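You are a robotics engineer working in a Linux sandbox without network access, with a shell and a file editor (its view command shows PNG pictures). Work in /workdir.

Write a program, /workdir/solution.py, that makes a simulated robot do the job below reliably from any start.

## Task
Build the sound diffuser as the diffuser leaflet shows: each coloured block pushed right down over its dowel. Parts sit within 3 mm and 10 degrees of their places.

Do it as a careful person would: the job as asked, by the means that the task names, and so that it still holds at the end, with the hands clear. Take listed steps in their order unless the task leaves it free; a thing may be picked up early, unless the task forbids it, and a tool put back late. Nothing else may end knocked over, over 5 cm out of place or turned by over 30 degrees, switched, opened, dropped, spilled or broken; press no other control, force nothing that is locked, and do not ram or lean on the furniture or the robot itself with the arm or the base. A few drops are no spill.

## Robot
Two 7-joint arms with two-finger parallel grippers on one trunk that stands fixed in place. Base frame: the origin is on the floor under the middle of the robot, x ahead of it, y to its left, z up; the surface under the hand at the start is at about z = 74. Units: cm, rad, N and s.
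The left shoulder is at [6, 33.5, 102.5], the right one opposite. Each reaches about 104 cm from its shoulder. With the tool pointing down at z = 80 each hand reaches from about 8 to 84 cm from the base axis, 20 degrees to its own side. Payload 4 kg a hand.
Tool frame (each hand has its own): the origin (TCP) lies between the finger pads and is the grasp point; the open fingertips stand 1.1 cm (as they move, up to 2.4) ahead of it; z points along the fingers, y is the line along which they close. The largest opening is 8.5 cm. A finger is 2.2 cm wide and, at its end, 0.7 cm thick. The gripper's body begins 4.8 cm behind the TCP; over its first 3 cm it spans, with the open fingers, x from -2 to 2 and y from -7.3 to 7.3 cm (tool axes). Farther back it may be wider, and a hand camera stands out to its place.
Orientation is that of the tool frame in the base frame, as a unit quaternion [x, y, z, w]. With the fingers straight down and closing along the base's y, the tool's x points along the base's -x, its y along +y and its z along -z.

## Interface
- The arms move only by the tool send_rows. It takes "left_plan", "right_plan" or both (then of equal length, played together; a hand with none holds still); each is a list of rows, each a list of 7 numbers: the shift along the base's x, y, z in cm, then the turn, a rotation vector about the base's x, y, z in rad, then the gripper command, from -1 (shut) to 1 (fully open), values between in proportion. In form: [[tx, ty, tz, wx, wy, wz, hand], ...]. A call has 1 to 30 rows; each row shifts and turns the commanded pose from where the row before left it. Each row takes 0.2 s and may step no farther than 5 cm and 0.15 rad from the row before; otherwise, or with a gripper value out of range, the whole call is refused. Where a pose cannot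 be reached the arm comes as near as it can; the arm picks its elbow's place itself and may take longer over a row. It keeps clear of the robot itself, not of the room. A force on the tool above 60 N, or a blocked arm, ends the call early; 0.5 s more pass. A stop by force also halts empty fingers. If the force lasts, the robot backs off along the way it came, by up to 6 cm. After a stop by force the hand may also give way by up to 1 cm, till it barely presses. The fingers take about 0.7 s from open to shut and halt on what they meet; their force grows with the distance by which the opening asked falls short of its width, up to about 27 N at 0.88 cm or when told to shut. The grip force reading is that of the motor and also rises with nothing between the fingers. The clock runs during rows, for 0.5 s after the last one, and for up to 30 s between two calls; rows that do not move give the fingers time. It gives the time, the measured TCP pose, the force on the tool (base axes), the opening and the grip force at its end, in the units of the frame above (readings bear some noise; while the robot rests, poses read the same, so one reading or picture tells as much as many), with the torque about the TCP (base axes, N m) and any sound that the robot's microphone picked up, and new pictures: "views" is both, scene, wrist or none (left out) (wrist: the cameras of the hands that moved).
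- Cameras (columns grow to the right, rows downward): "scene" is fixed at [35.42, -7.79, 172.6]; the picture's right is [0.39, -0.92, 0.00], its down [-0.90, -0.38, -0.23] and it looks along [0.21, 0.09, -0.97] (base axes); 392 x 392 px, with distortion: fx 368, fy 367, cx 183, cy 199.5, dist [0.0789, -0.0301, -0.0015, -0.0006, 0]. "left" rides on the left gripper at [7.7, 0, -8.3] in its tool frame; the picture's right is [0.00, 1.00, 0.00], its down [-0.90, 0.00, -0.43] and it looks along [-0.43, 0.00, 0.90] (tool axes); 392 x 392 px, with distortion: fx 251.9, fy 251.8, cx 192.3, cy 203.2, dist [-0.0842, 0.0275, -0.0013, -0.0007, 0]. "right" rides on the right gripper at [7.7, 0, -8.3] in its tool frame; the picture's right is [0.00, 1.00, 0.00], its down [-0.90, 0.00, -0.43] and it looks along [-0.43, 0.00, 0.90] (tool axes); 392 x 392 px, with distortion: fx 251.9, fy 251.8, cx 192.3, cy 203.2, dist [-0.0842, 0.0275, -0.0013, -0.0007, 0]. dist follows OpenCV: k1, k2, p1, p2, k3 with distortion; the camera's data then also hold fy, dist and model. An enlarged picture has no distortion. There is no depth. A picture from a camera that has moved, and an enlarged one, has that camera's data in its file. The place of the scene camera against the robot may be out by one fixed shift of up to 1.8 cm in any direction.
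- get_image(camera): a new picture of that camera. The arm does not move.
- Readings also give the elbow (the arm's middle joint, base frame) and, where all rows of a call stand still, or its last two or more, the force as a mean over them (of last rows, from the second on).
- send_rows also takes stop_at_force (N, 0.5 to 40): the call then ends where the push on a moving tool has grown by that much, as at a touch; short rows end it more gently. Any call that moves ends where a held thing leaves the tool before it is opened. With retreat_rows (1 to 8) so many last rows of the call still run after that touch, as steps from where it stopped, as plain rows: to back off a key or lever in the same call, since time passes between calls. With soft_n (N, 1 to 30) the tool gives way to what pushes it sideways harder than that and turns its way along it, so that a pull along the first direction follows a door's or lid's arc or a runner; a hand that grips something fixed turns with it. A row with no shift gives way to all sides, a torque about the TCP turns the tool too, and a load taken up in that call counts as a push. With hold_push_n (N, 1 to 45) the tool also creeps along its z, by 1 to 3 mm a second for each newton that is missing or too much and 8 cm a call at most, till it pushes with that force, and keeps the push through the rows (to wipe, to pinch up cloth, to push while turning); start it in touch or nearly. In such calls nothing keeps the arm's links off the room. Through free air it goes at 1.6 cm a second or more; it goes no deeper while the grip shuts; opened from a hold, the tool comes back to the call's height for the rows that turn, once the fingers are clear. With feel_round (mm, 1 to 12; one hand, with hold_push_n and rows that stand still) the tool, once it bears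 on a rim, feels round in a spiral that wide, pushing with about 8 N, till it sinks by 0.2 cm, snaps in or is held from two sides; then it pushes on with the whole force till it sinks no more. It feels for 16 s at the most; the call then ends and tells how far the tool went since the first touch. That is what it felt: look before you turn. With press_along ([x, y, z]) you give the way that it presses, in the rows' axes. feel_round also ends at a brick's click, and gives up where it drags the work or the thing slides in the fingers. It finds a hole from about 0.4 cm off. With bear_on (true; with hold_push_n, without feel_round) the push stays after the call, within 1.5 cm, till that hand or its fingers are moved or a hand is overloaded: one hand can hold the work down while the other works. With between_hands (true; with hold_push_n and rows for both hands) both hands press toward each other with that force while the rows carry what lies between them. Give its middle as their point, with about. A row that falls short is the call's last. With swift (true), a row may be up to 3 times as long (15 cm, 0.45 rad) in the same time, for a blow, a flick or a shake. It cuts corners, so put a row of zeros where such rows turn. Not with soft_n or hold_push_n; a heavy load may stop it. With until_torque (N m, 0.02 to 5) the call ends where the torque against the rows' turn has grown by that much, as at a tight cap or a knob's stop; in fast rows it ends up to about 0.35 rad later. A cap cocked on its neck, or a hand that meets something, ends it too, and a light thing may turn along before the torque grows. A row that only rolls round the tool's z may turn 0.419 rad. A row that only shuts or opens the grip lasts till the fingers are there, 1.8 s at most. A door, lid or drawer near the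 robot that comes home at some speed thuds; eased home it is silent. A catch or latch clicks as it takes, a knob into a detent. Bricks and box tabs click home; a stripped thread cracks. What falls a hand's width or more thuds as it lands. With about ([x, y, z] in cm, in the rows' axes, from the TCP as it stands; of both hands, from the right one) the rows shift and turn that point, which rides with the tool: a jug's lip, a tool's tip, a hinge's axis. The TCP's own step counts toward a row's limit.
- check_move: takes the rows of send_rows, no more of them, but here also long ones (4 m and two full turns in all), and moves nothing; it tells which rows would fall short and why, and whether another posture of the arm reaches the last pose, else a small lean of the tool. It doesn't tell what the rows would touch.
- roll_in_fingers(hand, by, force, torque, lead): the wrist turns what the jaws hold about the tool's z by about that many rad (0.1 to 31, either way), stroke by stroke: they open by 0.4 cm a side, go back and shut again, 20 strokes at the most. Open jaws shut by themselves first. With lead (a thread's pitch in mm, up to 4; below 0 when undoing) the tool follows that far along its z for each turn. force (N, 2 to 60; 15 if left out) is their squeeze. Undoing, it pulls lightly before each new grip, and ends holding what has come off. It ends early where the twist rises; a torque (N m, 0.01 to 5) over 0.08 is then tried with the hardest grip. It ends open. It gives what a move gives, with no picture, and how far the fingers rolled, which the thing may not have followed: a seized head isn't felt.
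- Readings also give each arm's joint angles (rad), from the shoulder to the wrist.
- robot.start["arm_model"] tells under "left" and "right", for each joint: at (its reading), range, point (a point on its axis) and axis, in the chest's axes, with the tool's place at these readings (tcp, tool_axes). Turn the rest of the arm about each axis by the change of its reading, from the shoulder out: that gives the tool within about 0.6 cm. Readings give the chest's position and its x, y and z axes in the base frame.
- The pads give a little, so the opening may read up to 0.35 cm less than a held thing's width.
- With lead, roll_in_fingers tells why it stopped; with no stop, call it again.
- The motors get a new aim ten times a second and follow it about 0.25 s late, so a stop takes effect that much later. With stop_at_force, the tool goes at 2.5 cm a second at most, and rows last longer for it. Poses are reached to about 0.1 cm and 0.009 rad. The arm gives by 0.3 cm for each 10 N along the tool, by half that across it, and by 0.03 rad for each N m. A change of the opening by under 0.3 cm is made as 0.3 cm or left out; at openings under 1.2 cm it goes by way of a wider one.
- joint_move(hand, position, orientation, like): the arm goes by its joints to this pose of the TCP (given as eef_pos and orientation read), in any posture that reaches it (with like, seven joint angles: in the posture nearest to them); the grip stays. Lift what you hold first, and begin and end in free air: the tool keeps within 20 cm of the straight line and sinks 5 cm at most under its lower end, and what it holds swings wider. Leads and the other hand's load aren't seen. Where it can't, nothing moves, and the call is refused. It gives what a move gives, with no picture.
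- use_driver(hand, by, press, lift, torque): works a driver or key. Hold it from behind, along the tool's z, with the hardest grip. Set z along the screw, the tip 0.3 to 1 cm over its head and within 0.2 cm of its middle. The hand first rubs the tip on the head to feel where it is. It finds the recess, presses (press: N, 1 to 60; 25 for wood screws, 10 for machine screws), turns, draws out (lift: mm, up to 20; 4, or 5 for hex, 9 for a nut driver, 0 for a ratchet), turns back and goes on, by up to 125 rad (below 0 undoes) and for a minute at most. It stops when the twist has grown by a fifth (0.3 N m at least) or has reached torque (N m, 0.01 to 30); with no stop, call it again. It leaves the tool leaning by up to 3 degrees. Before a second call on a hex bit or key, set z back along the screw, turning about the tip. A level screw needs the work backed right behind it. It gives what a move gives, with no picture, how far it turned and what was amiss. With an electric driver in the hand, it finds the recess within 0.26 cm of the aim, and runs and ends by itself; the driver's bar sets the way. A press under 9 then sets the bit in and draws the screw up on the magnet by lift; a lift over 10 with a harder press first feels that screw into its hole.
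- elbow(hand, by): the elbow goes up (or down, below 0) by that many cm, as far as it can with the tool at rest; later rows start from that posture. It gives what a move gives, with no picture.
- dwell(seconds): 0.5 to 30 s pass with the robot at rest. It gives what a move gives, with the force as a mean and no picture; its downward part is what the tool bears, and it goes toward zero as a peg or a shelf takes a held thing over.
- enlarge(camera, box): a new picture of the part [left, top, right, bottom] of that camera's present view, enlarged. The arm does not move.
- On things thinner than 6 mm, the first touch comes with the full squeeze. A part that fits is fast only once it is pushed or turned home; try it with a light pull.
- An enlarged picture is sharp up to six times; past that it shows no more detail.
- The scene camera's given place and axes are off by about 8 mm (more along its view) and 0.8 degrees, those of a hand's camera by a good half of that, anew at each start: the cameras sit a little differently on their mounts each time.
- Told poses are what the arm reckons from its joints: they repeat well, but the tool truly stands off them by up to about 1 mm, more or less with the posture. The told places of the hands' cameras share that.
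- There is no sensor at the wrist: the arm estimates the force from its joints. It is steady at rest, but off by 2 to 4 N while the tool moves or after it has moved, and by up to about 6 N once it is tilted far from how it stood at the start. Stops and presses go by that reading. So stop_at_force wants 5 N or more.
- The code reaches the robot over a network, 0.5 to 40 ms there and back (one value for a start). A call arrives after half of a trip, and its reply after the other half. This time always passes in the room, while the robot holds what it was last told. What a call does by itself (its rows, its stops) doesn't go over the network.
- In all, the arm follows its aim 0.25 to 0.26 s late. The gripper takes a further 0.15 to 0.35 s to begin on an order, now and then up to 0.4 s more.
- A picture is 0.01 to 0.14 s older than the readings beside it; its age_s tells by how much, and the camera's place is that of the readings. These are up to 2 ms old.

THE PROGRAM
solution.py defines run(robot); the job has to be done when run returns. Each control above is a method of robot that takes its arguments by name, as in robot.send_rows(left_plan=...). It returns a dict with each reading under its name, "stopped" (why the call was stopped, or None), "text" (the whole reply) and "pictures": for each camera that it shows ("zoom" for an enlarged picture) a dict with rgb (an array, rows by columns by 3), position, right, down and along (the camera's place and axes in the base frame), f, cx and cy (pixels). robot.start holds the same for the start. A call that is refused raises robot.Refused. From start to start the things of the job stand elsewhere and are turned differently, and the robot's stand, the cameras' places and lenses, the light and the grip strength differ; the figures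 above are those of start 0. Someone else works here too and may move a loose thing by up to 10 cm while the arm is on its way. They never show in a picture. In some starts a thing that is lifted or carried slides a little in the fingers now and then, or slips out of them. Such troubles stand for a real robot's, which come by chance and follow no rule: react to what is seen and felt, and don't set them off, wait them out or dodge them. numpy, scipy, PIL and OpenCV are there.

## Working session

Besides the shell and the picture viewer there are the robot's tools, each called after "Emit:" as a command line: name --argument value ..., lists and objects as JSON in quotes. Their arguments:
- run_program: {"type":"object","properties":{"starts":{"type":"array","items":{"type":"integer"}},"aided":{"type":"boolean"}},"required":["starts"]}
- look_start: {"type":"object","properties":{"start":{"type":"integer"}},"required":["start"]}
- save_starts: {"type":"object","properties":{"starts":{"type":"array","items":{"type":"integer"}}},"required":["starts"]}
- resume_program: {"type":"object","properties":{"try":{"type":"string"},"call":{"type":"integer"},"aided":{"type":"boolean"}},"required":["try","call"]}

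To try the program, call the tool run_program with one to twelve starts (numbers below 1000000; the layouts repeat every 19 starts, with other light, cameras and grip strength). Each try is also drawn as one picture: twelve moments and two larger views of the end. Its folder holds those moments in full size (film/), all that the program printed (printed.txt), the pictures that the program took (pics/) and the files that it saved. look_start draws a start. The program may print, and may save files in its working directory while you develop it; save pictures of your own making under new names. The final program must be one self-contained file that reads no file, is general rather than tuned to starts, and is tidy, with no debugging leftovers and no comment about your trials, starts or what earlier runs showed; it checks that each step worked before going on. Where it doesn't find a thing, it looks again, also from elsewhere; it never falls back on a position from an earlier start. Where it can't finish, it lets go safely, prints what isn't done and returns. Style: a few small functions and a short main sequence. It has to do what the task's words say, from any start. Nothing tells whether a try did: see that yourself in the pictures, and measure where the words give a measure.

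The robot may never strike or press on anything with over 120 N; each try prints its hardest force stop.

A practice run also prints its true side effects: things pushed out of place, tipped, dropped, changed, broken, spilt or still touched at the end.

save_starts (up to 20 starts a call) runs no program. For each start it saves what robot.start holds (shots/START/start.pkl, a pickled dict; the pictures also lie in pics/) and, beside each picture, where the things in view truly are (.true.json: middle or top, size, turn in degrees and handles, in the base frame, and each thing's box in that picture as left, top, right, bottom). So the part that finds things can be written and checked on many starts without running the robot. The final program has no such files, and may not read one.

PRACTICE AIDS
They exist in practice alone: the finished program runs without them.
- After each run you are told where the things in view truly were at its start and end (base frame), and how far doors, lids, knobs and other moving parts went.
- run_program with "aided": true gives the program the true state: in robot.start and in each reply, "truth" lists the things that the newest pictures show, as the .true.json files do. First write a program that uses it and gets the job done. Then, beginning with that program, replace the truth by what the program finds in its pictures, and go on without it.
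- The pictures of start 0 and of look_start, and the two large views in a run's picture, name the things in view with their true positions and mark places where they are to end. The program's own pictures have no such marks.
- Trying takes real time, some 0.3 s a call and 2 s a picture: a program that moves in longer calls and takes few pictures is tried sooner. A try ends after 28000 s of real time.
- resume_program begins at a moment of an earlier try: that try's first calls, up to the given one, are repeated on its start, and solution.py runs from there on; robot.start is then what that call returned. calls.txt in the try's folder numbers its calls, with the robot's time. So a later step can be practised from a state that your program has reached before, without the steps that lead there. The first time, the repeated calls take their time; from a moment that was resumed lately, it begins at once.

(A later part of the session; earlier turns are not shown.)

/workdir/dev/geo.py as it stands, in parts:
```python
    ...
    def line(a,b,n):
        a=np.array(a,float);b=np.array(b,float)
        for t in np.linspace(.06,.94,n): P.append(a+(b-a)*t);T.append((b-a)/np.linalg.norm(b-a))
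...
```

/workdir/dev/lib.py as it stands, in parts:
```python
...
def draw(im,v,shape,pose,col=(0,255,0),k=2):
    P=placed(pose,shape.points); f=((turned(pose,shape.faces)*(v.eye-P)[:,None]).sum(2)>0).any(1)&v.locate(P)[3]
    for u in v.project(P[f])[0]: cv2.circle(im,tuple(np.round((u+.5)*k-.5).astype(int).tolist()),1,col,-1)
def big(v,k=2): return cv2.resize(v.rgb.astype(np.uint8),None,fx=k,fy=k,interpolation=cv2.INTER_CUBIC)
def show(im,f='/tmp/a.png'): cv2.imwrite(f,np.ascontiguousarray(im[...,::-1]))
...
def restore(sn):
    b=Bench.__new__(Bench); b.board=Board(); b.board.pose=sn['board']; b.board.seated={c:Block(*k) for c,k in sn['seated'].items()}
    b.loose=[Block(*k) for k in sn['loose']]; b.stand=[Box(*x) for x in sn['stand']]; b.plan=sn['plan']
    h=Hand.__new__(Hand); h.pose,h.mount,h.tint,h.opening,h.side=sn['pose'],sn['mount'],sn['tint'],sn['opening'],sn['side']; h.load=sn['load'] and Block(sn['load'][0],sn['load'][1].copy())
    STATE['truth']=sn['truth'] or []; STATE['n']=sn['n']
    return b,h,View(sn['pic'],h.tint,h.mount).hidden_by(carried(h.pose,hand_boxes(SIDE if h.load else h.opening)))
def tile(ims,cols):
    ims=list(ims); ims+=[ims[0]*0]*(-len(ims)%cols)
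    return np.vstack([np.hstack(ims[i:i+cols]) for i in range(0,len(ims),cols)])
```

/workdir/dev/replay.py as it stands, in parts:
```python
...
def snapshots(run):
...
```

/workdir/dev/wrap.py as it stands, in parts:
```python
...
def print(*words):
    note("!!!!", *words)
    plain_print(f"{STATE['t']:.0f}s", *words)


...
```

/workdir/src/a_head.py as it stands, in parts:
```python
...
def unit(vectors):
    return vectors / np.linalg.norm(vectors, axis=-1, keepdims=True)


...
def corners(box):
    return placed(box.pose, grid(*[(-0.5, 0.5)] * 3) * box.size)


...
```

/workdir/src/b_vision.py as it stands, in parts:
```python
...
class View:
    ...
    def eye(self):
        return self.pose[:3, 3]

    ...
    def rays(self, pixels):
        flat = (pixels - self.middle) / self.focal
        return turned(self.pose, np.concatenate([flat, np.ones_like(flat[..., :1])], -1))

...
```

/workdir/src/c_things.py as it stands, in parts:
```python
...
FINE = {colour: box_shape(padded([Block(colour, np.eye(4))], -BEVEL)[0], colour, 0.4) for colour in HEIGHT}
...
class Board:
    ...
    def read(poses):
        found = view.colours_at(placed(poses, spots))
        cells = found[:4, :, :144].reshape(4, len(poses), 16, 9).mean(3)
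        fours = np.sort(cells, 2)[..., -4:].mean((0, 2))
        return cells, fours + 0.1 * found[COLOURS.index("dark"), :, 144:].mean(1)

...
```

View /workdir/runs/011_start22/film.png

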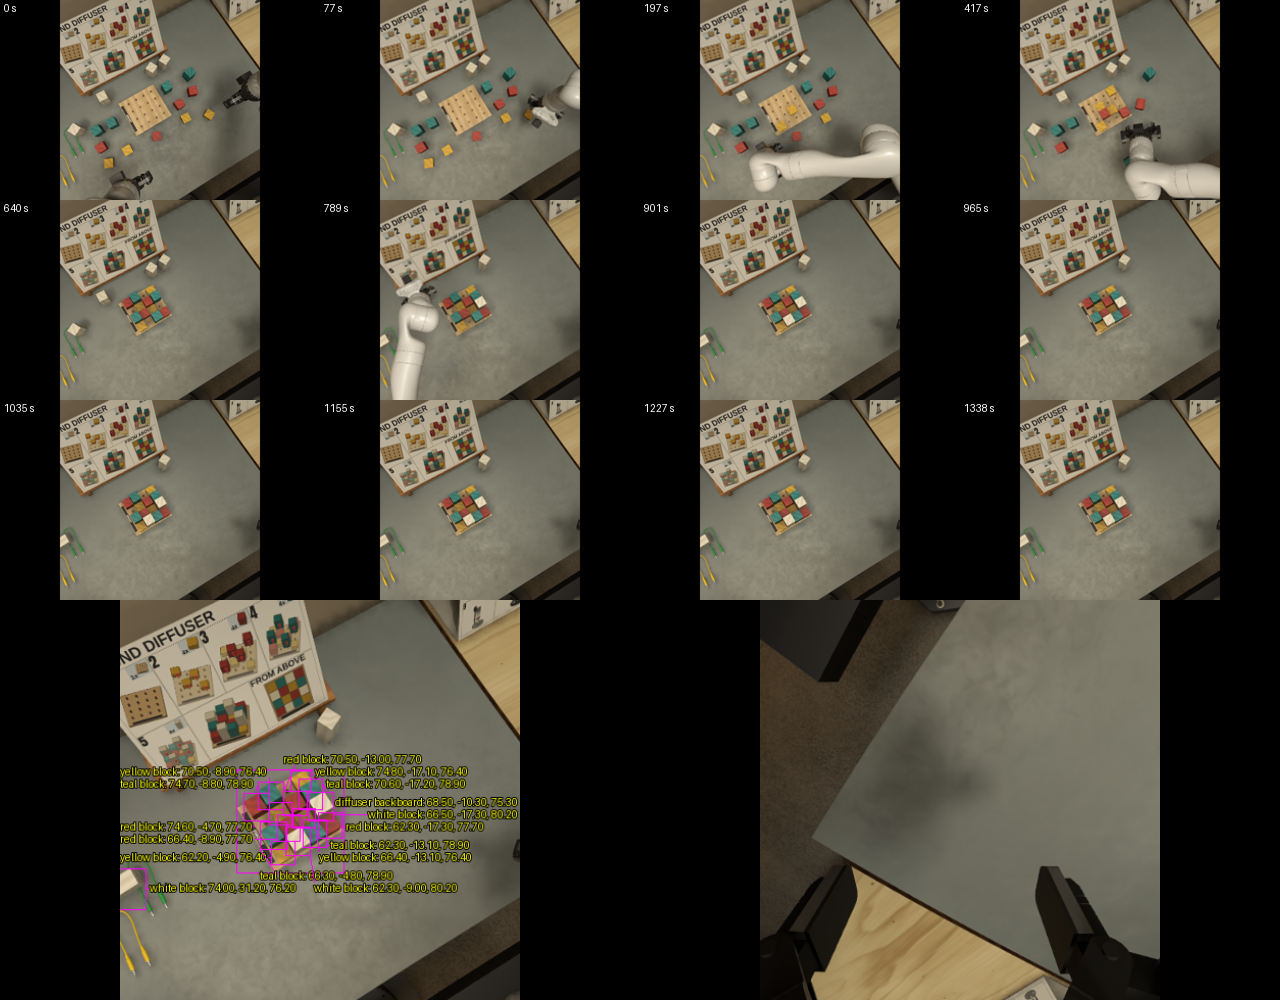

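```bash
cd /workdir; awk '$1>=422 && $1<=446 || $1>=486 && $1<=493' runs/011_start22/notes.txt | grep -v " cell \|found white lean 90 s0.4"| cut -c1-165; python - <<'E'
import pickle,numpy as np,cv2
L=pickle.load(open(f'runs/011_start22/log.pkl','rb'))
for i in range(487,494):
    n,args,r=L[i]
    k=[k for k in args if k.endswith('_plan')][0]
    print(i,n,len(args[k]),np.array(args[k]).sum(0).round(2),r.get('left_eef_pos'),r.get('left_orientation'),r.get('left_force'),r.get('left_ft_torque'),r.get('stopped'))
ims=[L[i][2]['pictures']['left']['rgb'] for i in range(423,493) if L[i][2].get('pictures',{}).get('left') and (i<447 or i>486)]
ims+=[ims[0]*0]*(-len(ims)%3)
cv2.imwrite('/tmp/a.png',np.vstack([np.hstack(ims[i:i+3]) for i in range(0,len(ims),3)])[...,::-1])
E
```

```text
 422  707.2 found white lean 0 s0.79 v1.00 at [ 82.7  -22.25  79.  ] 25.6 | w [ 0.   -0.15 -0.  ] tilt0
 422  707.2 found white lean 0 s0.76 v1.00 at [81.96  3.67 79.  ] -0.8 | w [-0.04 -0.03  0.  ] tilt0
 422  707.2 found white lean 0 s0.71 v1.00 at [ 83.05 -29.46  79.  ] 26.8 | w [ 0.35 -7.36  0.  ] tilt0
 422  707.2 found white lean 90 s0.65 v0.53 at [74.86 31.51 76.  ] 19.6 | w [ 0.86  0.31 -0.2 ] tilt93
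 434  721.0 recheck white [-1.   -0.1   0.18] s0.84 v1.00 at [73.86 31.41 76.01] -70.6 | w [-0.14  0.21 -0.19] tilt93
 437  729.0 end white s0.85 v1.00 at [73.85 31.24 76.16] -82.6 | w [-0.15  0.04 -0.04] tilt93
 440  732.5 end white s0.79 v1.00 at [73.84 31.24 76.23] -77.1 | w [-0.16  0.04  0.03] tilt93
 443  735.8 end white s0.92 v1.00 at [73.92 31.4  76.48] -39.9 | w [-0.08  0.2   0.28] tilt93
 446  739.2 end white s0.88 v1.00 at [73.84 31.31 76.31] -95.2 | w [-0.16  0.11  0.11] tilt93
 446  739.2 hole white 1 0.041 0.56
 446  739.2 MOVE left white (1, 0) 5.7 30
 486  815.2 board [-0.014  0.021  0.   ] s0.81 v0.65 at [ 68.31 -10.17  75.19] -179.3 | d [-0.19  0.13 -0.11] tilt0
 486  815.2 MOVE left white (1, 0) 13.8 45
 489  819.5 recheck white [-0.02 -0.12 -0.01] s0.86 v1.00 at [73.83 31.29 76.02] -73.1 | w [-0.17  0.09 -0.18] tilt93
 492  824.8 !!!! the fingers met something above the white block
487 check_move 7 [ 6.77  3.35 -6.09  0.8  -0.99 -1.53  1.43] None None None None None
488 send_rows 11 [ 1.132e+01  4.480e+01 -1.740e+00 -2.500e-01 -1.000e-02  5.000e-02
  2.250e+00] [73.55, 36.86, 89.95] [0.67, -0.636, 0.279, 0.262] [-0.7, 2.1, 0.9] [-0.13, -0.13, 0.13] None
489 send_rows 1 [0.  0.  0.  0.  0.  0.  0.2] [73.56, 36.82, 89.98] [0.671, -0.636, 0.279, 0.261] [-0.5, 2.0, 0.5] [-0.17, -0.12, 0.1] None
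490 send_rows 1 [-0.   -0.12  0.   -0.    0.   -0.    0.2 ] [73.6, 36.63, 89.99] [0.671, -0.636, 0.278, 0.261] [-0.6, 2.0, 0.6] [-0.16, -0.13, 0.14] None
491 send_rows 3 [-0.01  0.01 -9.63 -0.    0.   -0.    0.61] [73.55, 36.71, 80.38] [0.67, -0.636, 0.278, 0.262] [-1.1, 2.7, 1.1] [-0.12, -0.1, 0.04] None
492 send_rows 11 [-0.    0.   -3.   -0.    0.    0.    2.25] [73.57, 36.6, 77.68] [0.67, -0.637, 0.277, 0.261] [0.1, 1.4, 1.6] [0.03, 0.04, -0.03] stopped in row 11 (left hand): the force on the tool changed by as much as was asked; the commanded pose now lies on the row's line, as far along as the tool got
493 send_rows 3 [0.   0.   0.   0.   0.   0.   0.61] [73.6, 36.61, 77.69] [0.67, -0.637, 0.278, 0.261] [0.0, 0.2, 2.0] [-0.02, 0.06, -0.1] None
```

View /tmp/a.png

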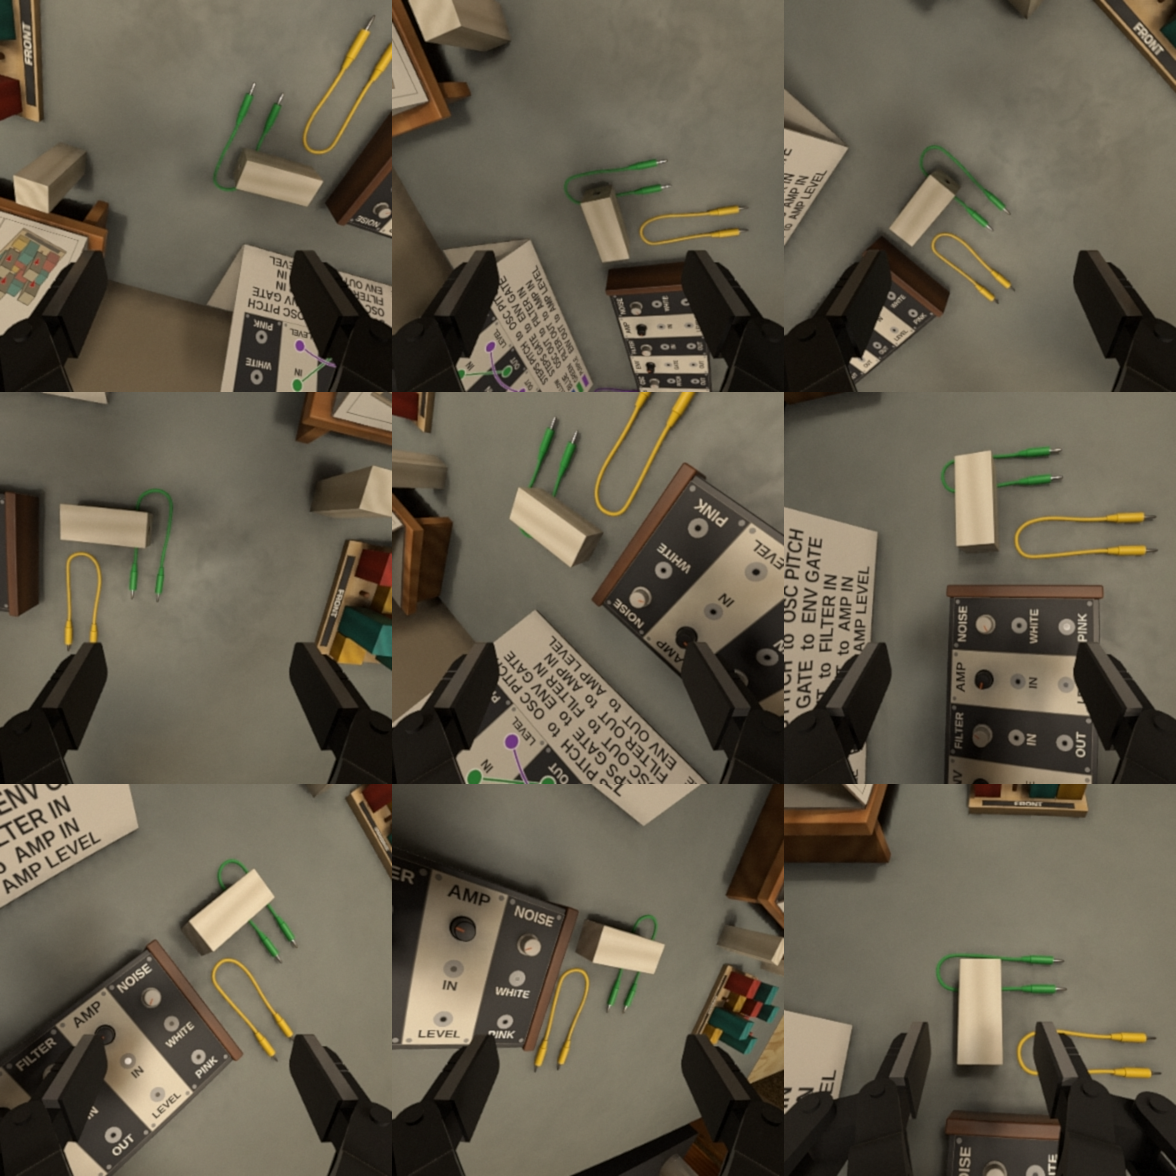

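```bash
cd /workdir; cat > dev/t11.py <<'E'
exec(open('/workdir/dev/lib.py').read())
S=snapshots(sys.argv[1]); n0=int(sys.argv[2])
sn=[s for s in S if s['n']>=n0 and s['caller']=='views_of']
ims=[]
for s in sn[:6]:
    b,h,v=restore(s); im=big(v,2)
    for k in b.loose: draw(im,v,FINE[k.colour],k.pose)
    ims.append(im[100:600,140:640]); print(s['n'],end=' ')
show(tile(ims,3))
E
grep -v "recheck\|found.* lean 0 " runs/011_start20/notes.txt | awk '$2>85 && $2<255' | cut -c1-150 | grep -v " cell \|found white lean 90 s0.4\| board " | head -30; python dev/t11.py 11:20 140 | tail -1
```

```text
  67   94.0    STOP CHAOS: the held thing left the tool
  67   94.0 !!!! the yellow block slipped out of the fingers
  91  127.6 found yellow lean 26 s0.76 v1.00 at [55.92 -5.26 77.13] 84.8 | y [ 0.12 -0.06 -0.07] tilt28
  94  141.8 end yellow s0.92 v1.00 at [55.94 -5.25 77.13] 84.8 | y [ 0.14 -0.05 -0.07] tilt28
  94  141.8 hole yellow 1 0.06 0.87
  94  141.8 MOVE right yellow (0, 3) 1.4 0
  97  145.1 hole yellow 1 0.06 0.94
 101  152.1 !!!! the fingers missed the yellow block
 125  183.4 found yellow lean 25 s0.73 v0.40 at [55.9  -5.09 77.24] -4.6 | y [0.1  0.11 0.04] tilt28
 125  183.4 MOVE right yellow (0, 3) 1.4 0
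 128  197.6 hole yellow 1 0.059 0.94
 135  211.0 load [ 0.126  0.122 -0.033  0.    -0.012 -0.   ] s0.90 v0.89 at [ 62.51 -13.95  79.97] -89.1 | y [ 0.11 -0.05 -0.03] tilt0
 137  215.5 lowered 0.03 [-0.032 -0.003 -3.558 -0.001  0.     0.001]
 141  219.7 MOVE left yellow (3, 0) 2.8 10
 145  227.5 hole yellow 1 0.023 0.97
 152  240.6 load [-0.088 -0.05  -0.07   0.001 -0.008 -0.001] s0.82 v0.91 at [49.81 -1.69 82.46] 1.0 | y [ 0.01 -0.09  0.06] tilt0
 154  246.8 lowered 0.06 [ 0.04   0.025 -5.979 -0.003 -0.    -0.001]
 158  251.3 !!!! no hand can get at the yellow block
165 170 173 176 179 182 
```

View /tmp/a.png

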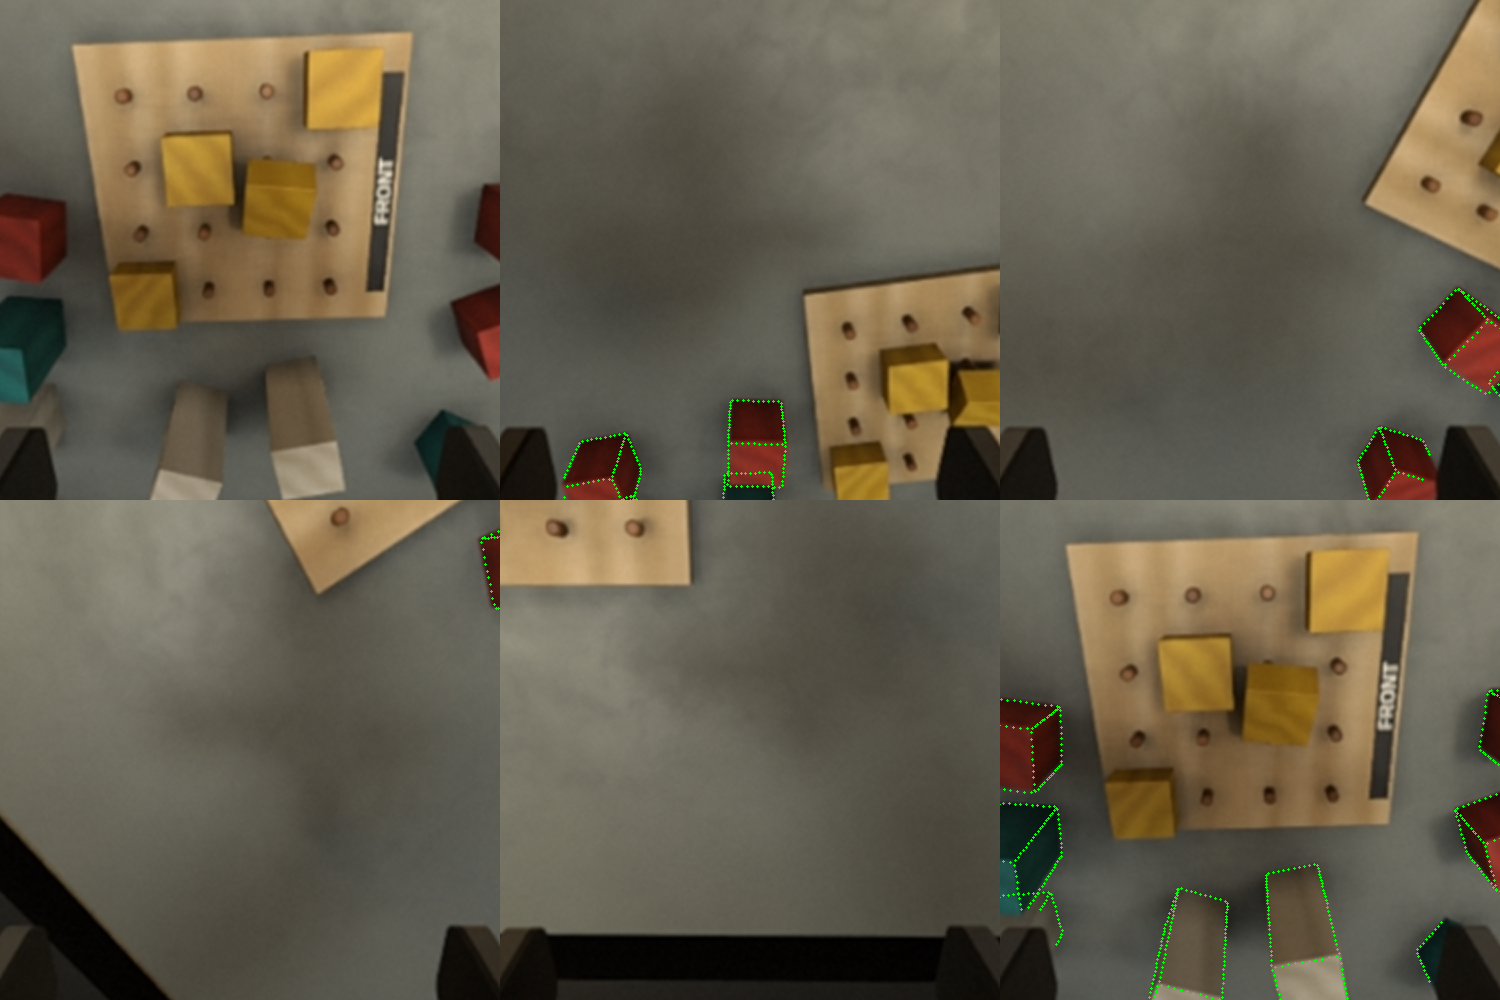

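```bash
cd /workdir; python - <<'E'
import pickle,glob,numpy as np,os
for d in sorted(glob.glob('runs/00[6-9]*')+glob.glob('runs/010*')):
    if not os.path.exists(d+'/log.pkl'): continue
    L=pickle.load(open(d+'/log.pkl','rb'))
    for i,(n,a,r) in enumerate(L):
        if 'left the tool' in (r.get('stopped') or ''):
            k=[k for k in a if k.endswith('_plan')][0]; side=k[:-5]
            j=i
            while j>0 and not (L[j][0]=='send_rows' and k in L[j][1] and L[j][1][k][0][6]>-1): j-=1
            p0=np.array(L[j+1][2][side+'_eef_pos']); p=np.array(r[side+'_eef_pos'])
            T=[x[2]['truth'] for x in L[i:i+14] if x[0]=='get_image' and 'truth' in x[2]]
            odd=[(t['name'][0],t['centre'],t['tilt']) for t in (T[0] if T else []) if t['tilt']>4]
            print(d[5:],i,'calls since grip',i-j-1,'dt',round(r['time_s']-L[j+1][2]['time_s'],1),'moved',(p-p0).round(0),odd)
E
```

```text
Traceback (most recent call last):
  File "<stdin>", line 5, in <module>
ValueError: too many values to unpack (expected 3)
```

```bash
cd /workdir; cat > dev/slips.py <<'E'
import pickle,glob,numpy as np,os,sys
for d in sorted(sum((glob.glob('runs/%03d*'%int(a)) for a in sys.argv[1:]),[])):
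    if not os.path.exists(d+'/log.pkl'): continue
    L=pickle.load(open(d+'/log.pkl','rb'))
    if len(L[0])!=3: continue
    for i,(n,a,r) in enumerate(L):
        if 'left the tool' in (r.get('stopped') or ''):
            k=[k for k in a if k.endswith('_plan')][0]; side=k[:-5]
            j=i
            while j>0 and not (L[j][0]=='send_rows' and k in L[j][1] and L[j][1][k][0][6]>-1): j-=1
            p0=np.array(L[j+1][2][side+'_eef_pos']); p=np.array(r[side+'_eef_pos'])
            T=[x[2]['truth'] for x in L[i:i+14] if x[0]=='get_image' and 'truth' in x[2]]
            odd=[(t['name'][0],t['centre'],t['tilt']) for t in (T[0] if T else []) if t['tilt']>4]
            print(d[5:],i,'calls',i-j-1,'dt',round(r['time_s']-L[j+1][2]['time_s'],1),'from',p0.round(),'moved',(p-p0).round(0),odd)
E
python dev/slips.py 7 8 9 10
```

```text
008_start2 188 calls 1 dt 1.2 from [67. 11. 82.] moved [-0.  0. 10.] [('t', [71.1, 16.4, 76.0], 90)]
008_start5 252 calls 1 dt 1.6 from [49. -9. 84.] moved [-0.  0. 10.] []
008_start5 316 calls 2 dt 3.2 from [76. 21. 85.] moved [ 0. -9. 13.] []
009_start10 289 calls 1 dt 1.2 from [ 66. -31.  84.] moved [-0.  0.  9.] []
009_start12 253 calls 1 dt 1.2 from [73.  2. 82.] moved [-0.  0.  7.] [('t', [68.7, -5.2, 76.0], 90)]
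010_start10 246 calls 1 dt 1.2 from [69. 26. 82.] moved [-0.  0.  7.] [('t', [62.5, 21.1, 76.0], 90)]
010_start15 67 calls 2 dt 2.3 from [47. 26. 77.] moved [ -0. -12.   3.] []
010_start15 373 calls 1 dt 1.4 from [79. -7. 85.] moved [-0.  0.  9.] [('w', [75.5, -13.6, 76.0], 90)]
010_start17 228 calls 2 dt 2.3 from [67. 13. 82.] moved [-3. -7.  7.] [('t', [65.1, 14.1, 76.0], 90)]
010_start17 318 calls 1 dt 1.2 from [ 74. -14.  84.] moved [-0.  0.  9.] [('w', [68.0, -15.6, 76.0], 90)]
010_start18 170 calls 1 dt 1.5 from [ 67. -33.  79.] moved [-0. -0. 10.] [('r', [58.7, -40.1, 76.0], 90)]
010_start18 239 calls 1 dt 1.2 from [ 60. -23.  82.] moved [-0. -0.  7.] [('t', [60.6, -17.2, 76.0], 90)]
```

```bash
cd /workdir; cat > dev/t12.py <<'E'
exec(open('/workdir/dev/lib.py').read())
S={s['n']:s for s in snapshots('11:22')}
ns=[n for n in S if 423<=n<=446]; print(ns)
ims=[]
for n in (ns[1],ns[2],ns[4],ns[5]):
    b,h,v=restore(S[n]); im=big(v,2).copy()
    for x in range(0,784,100):
        cv2.line(im,(x,0),(x,783),(0,255,0),1); cv2.line(im,(0,x),(783,x),(0,255,0),1)
    ims.append(im)
show(tile(ims,2))
E
python dev/t12.py | tail -1
```

```text
[425, 428, 431, 434, 437, 440, 443, 446]
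```

View /tmp/a.png

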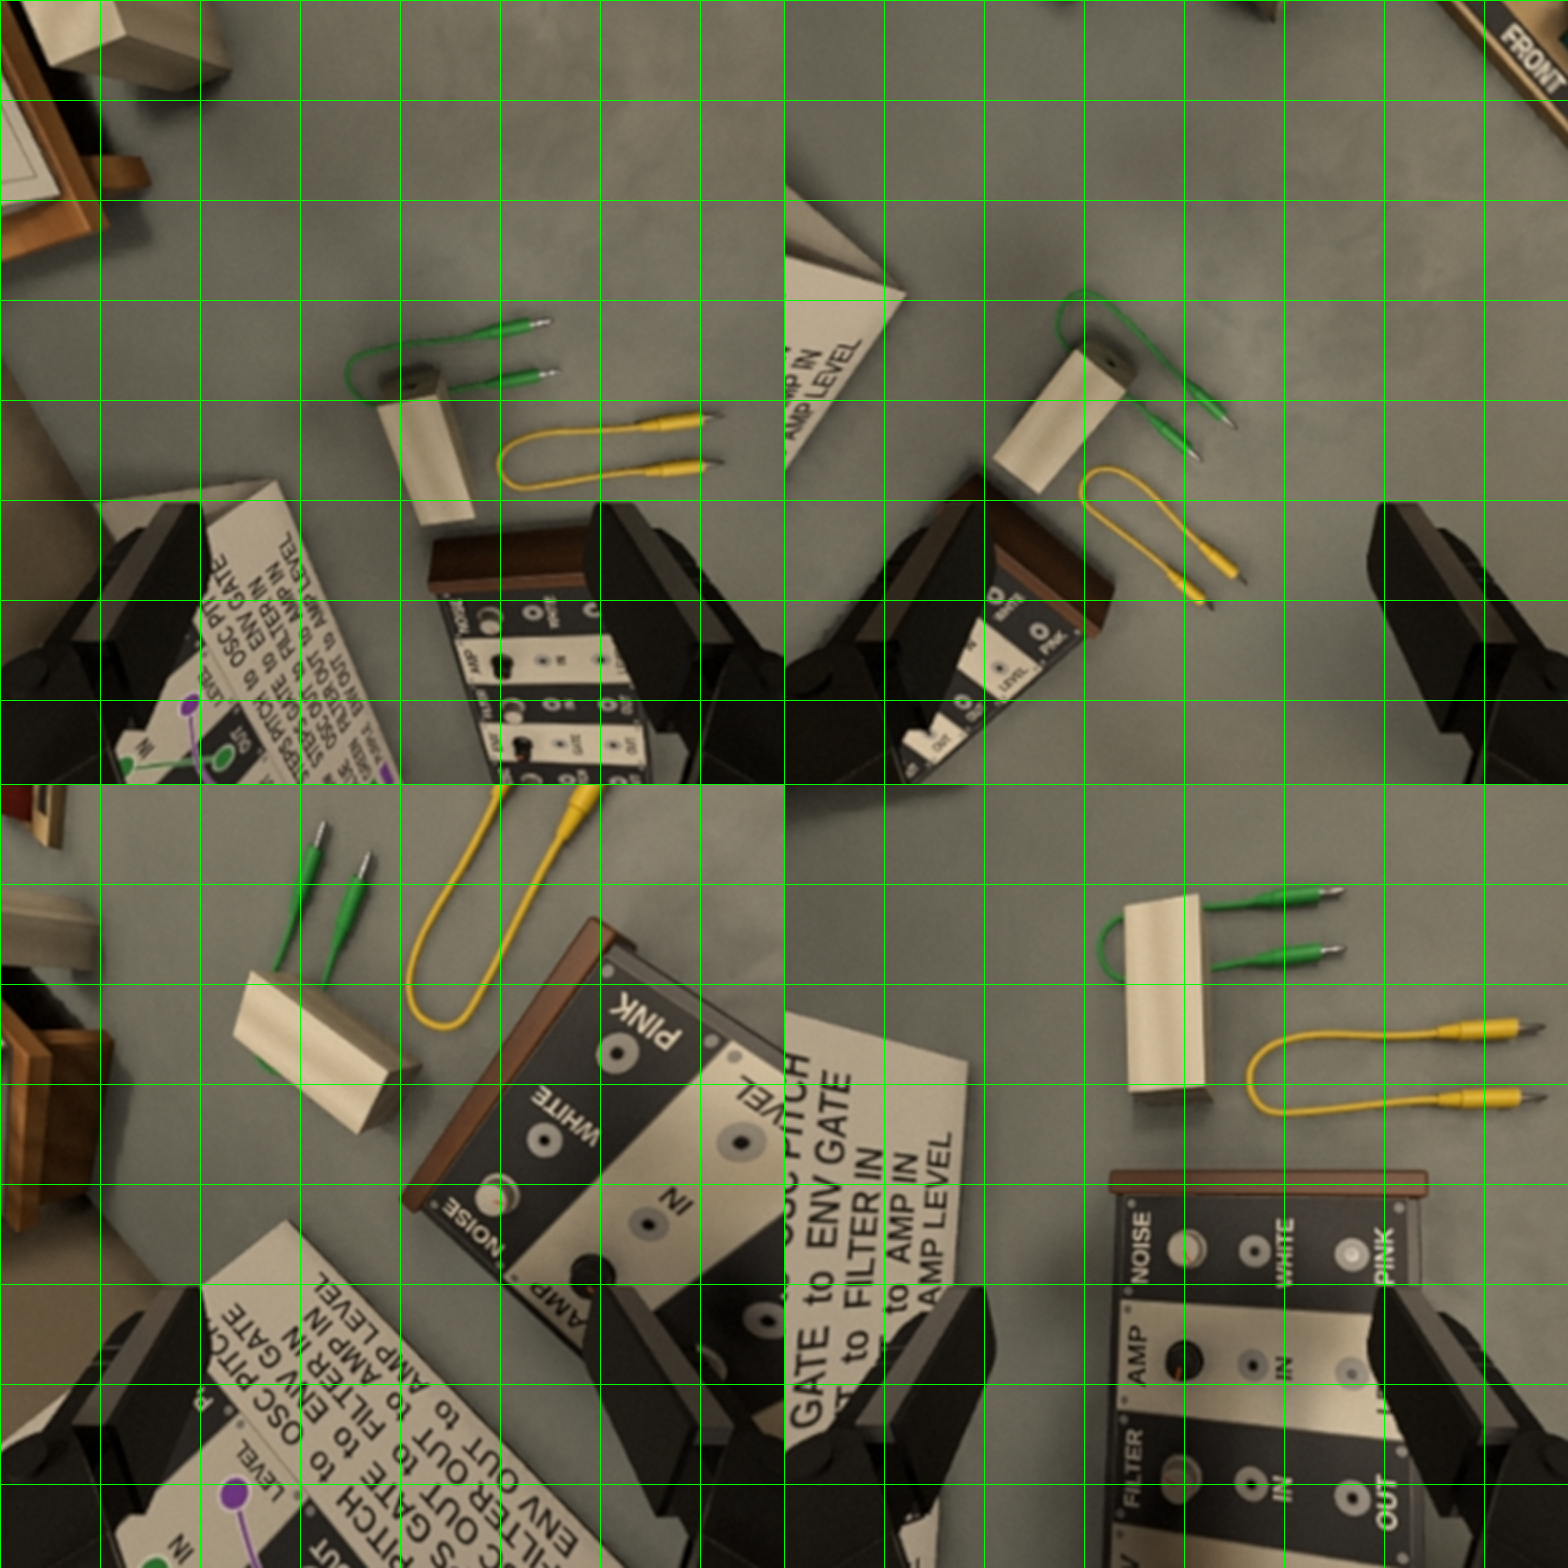

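```bash
cd /workdir; cat > dev/t12.py <<'E'
exec(open('/workdir/dev/lib.py').read())
S={s['n']:s for s in snapshots('11:22')}
V={n:restore(S[n])[2] for n in (428,431,437,440)}
def tri(obs):
    A=np.zeros((3,3)); b=np.zeros(3)
    for n,p in obs:
        d=unit(V[n].rays(np.array([p])/2.)[0]); M=np.eye(3)-np.outer(d,d); A+=M; b+=M@V[n].eye
    return np.linalg.solve(A,b)
def ontable(n,p):
    d=V[n].rays(np.array([p])/2.)[0]; return V[n].eye+d*(74-V[n].eye[2])/d[2]
print('synth back top',tri([(428,(430,578)),(437,(403,1200-784)),(440,(1110-784,1175-784))]))
print('synth front top',tri([(431,(1100-784,635)),(437,(592,918-784)),(440,(1427-784,1175-784))]))
print('sign corner',tri([(428,(275,482)),(431,(905-784,293)),(437,(288,1220-784)),(440,(968-784,1062-784))]), ontable(428,(100,500)),ontable(428,(400,783)))
b=restore(S[428])[0]; print([corners(x).round(0)[[0,-1]].tolist() for x in b.stand])
E
python dev/t12.py | tail -4; python - <<'E'
import cv2,numpy as np
ims=[cv2.imread(f'/workdir/shots/{s}/pics/000_scene.png') for s in (0,3,5,9,12,15,6,1)]
cv2.imwrite('/tmp/a.png',np.vstack([np.hstack(ims[:4]),np.hstack(ims[4:])]))
E
```

```text
synth back top [75.942 40.9   78.841]
synth front top [61.648 40.897 79.537]
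sign corner [87.538 33.26  74.605] [106.401  33.227  74.   ] [88.168 76.398 74.   ]
[[[90.0, 11.0, 82.0], [102.0, -33.0, 112.0]], [[86.0, 12.0, 75.0], [106.0, -34.0, 83.0]]]
```

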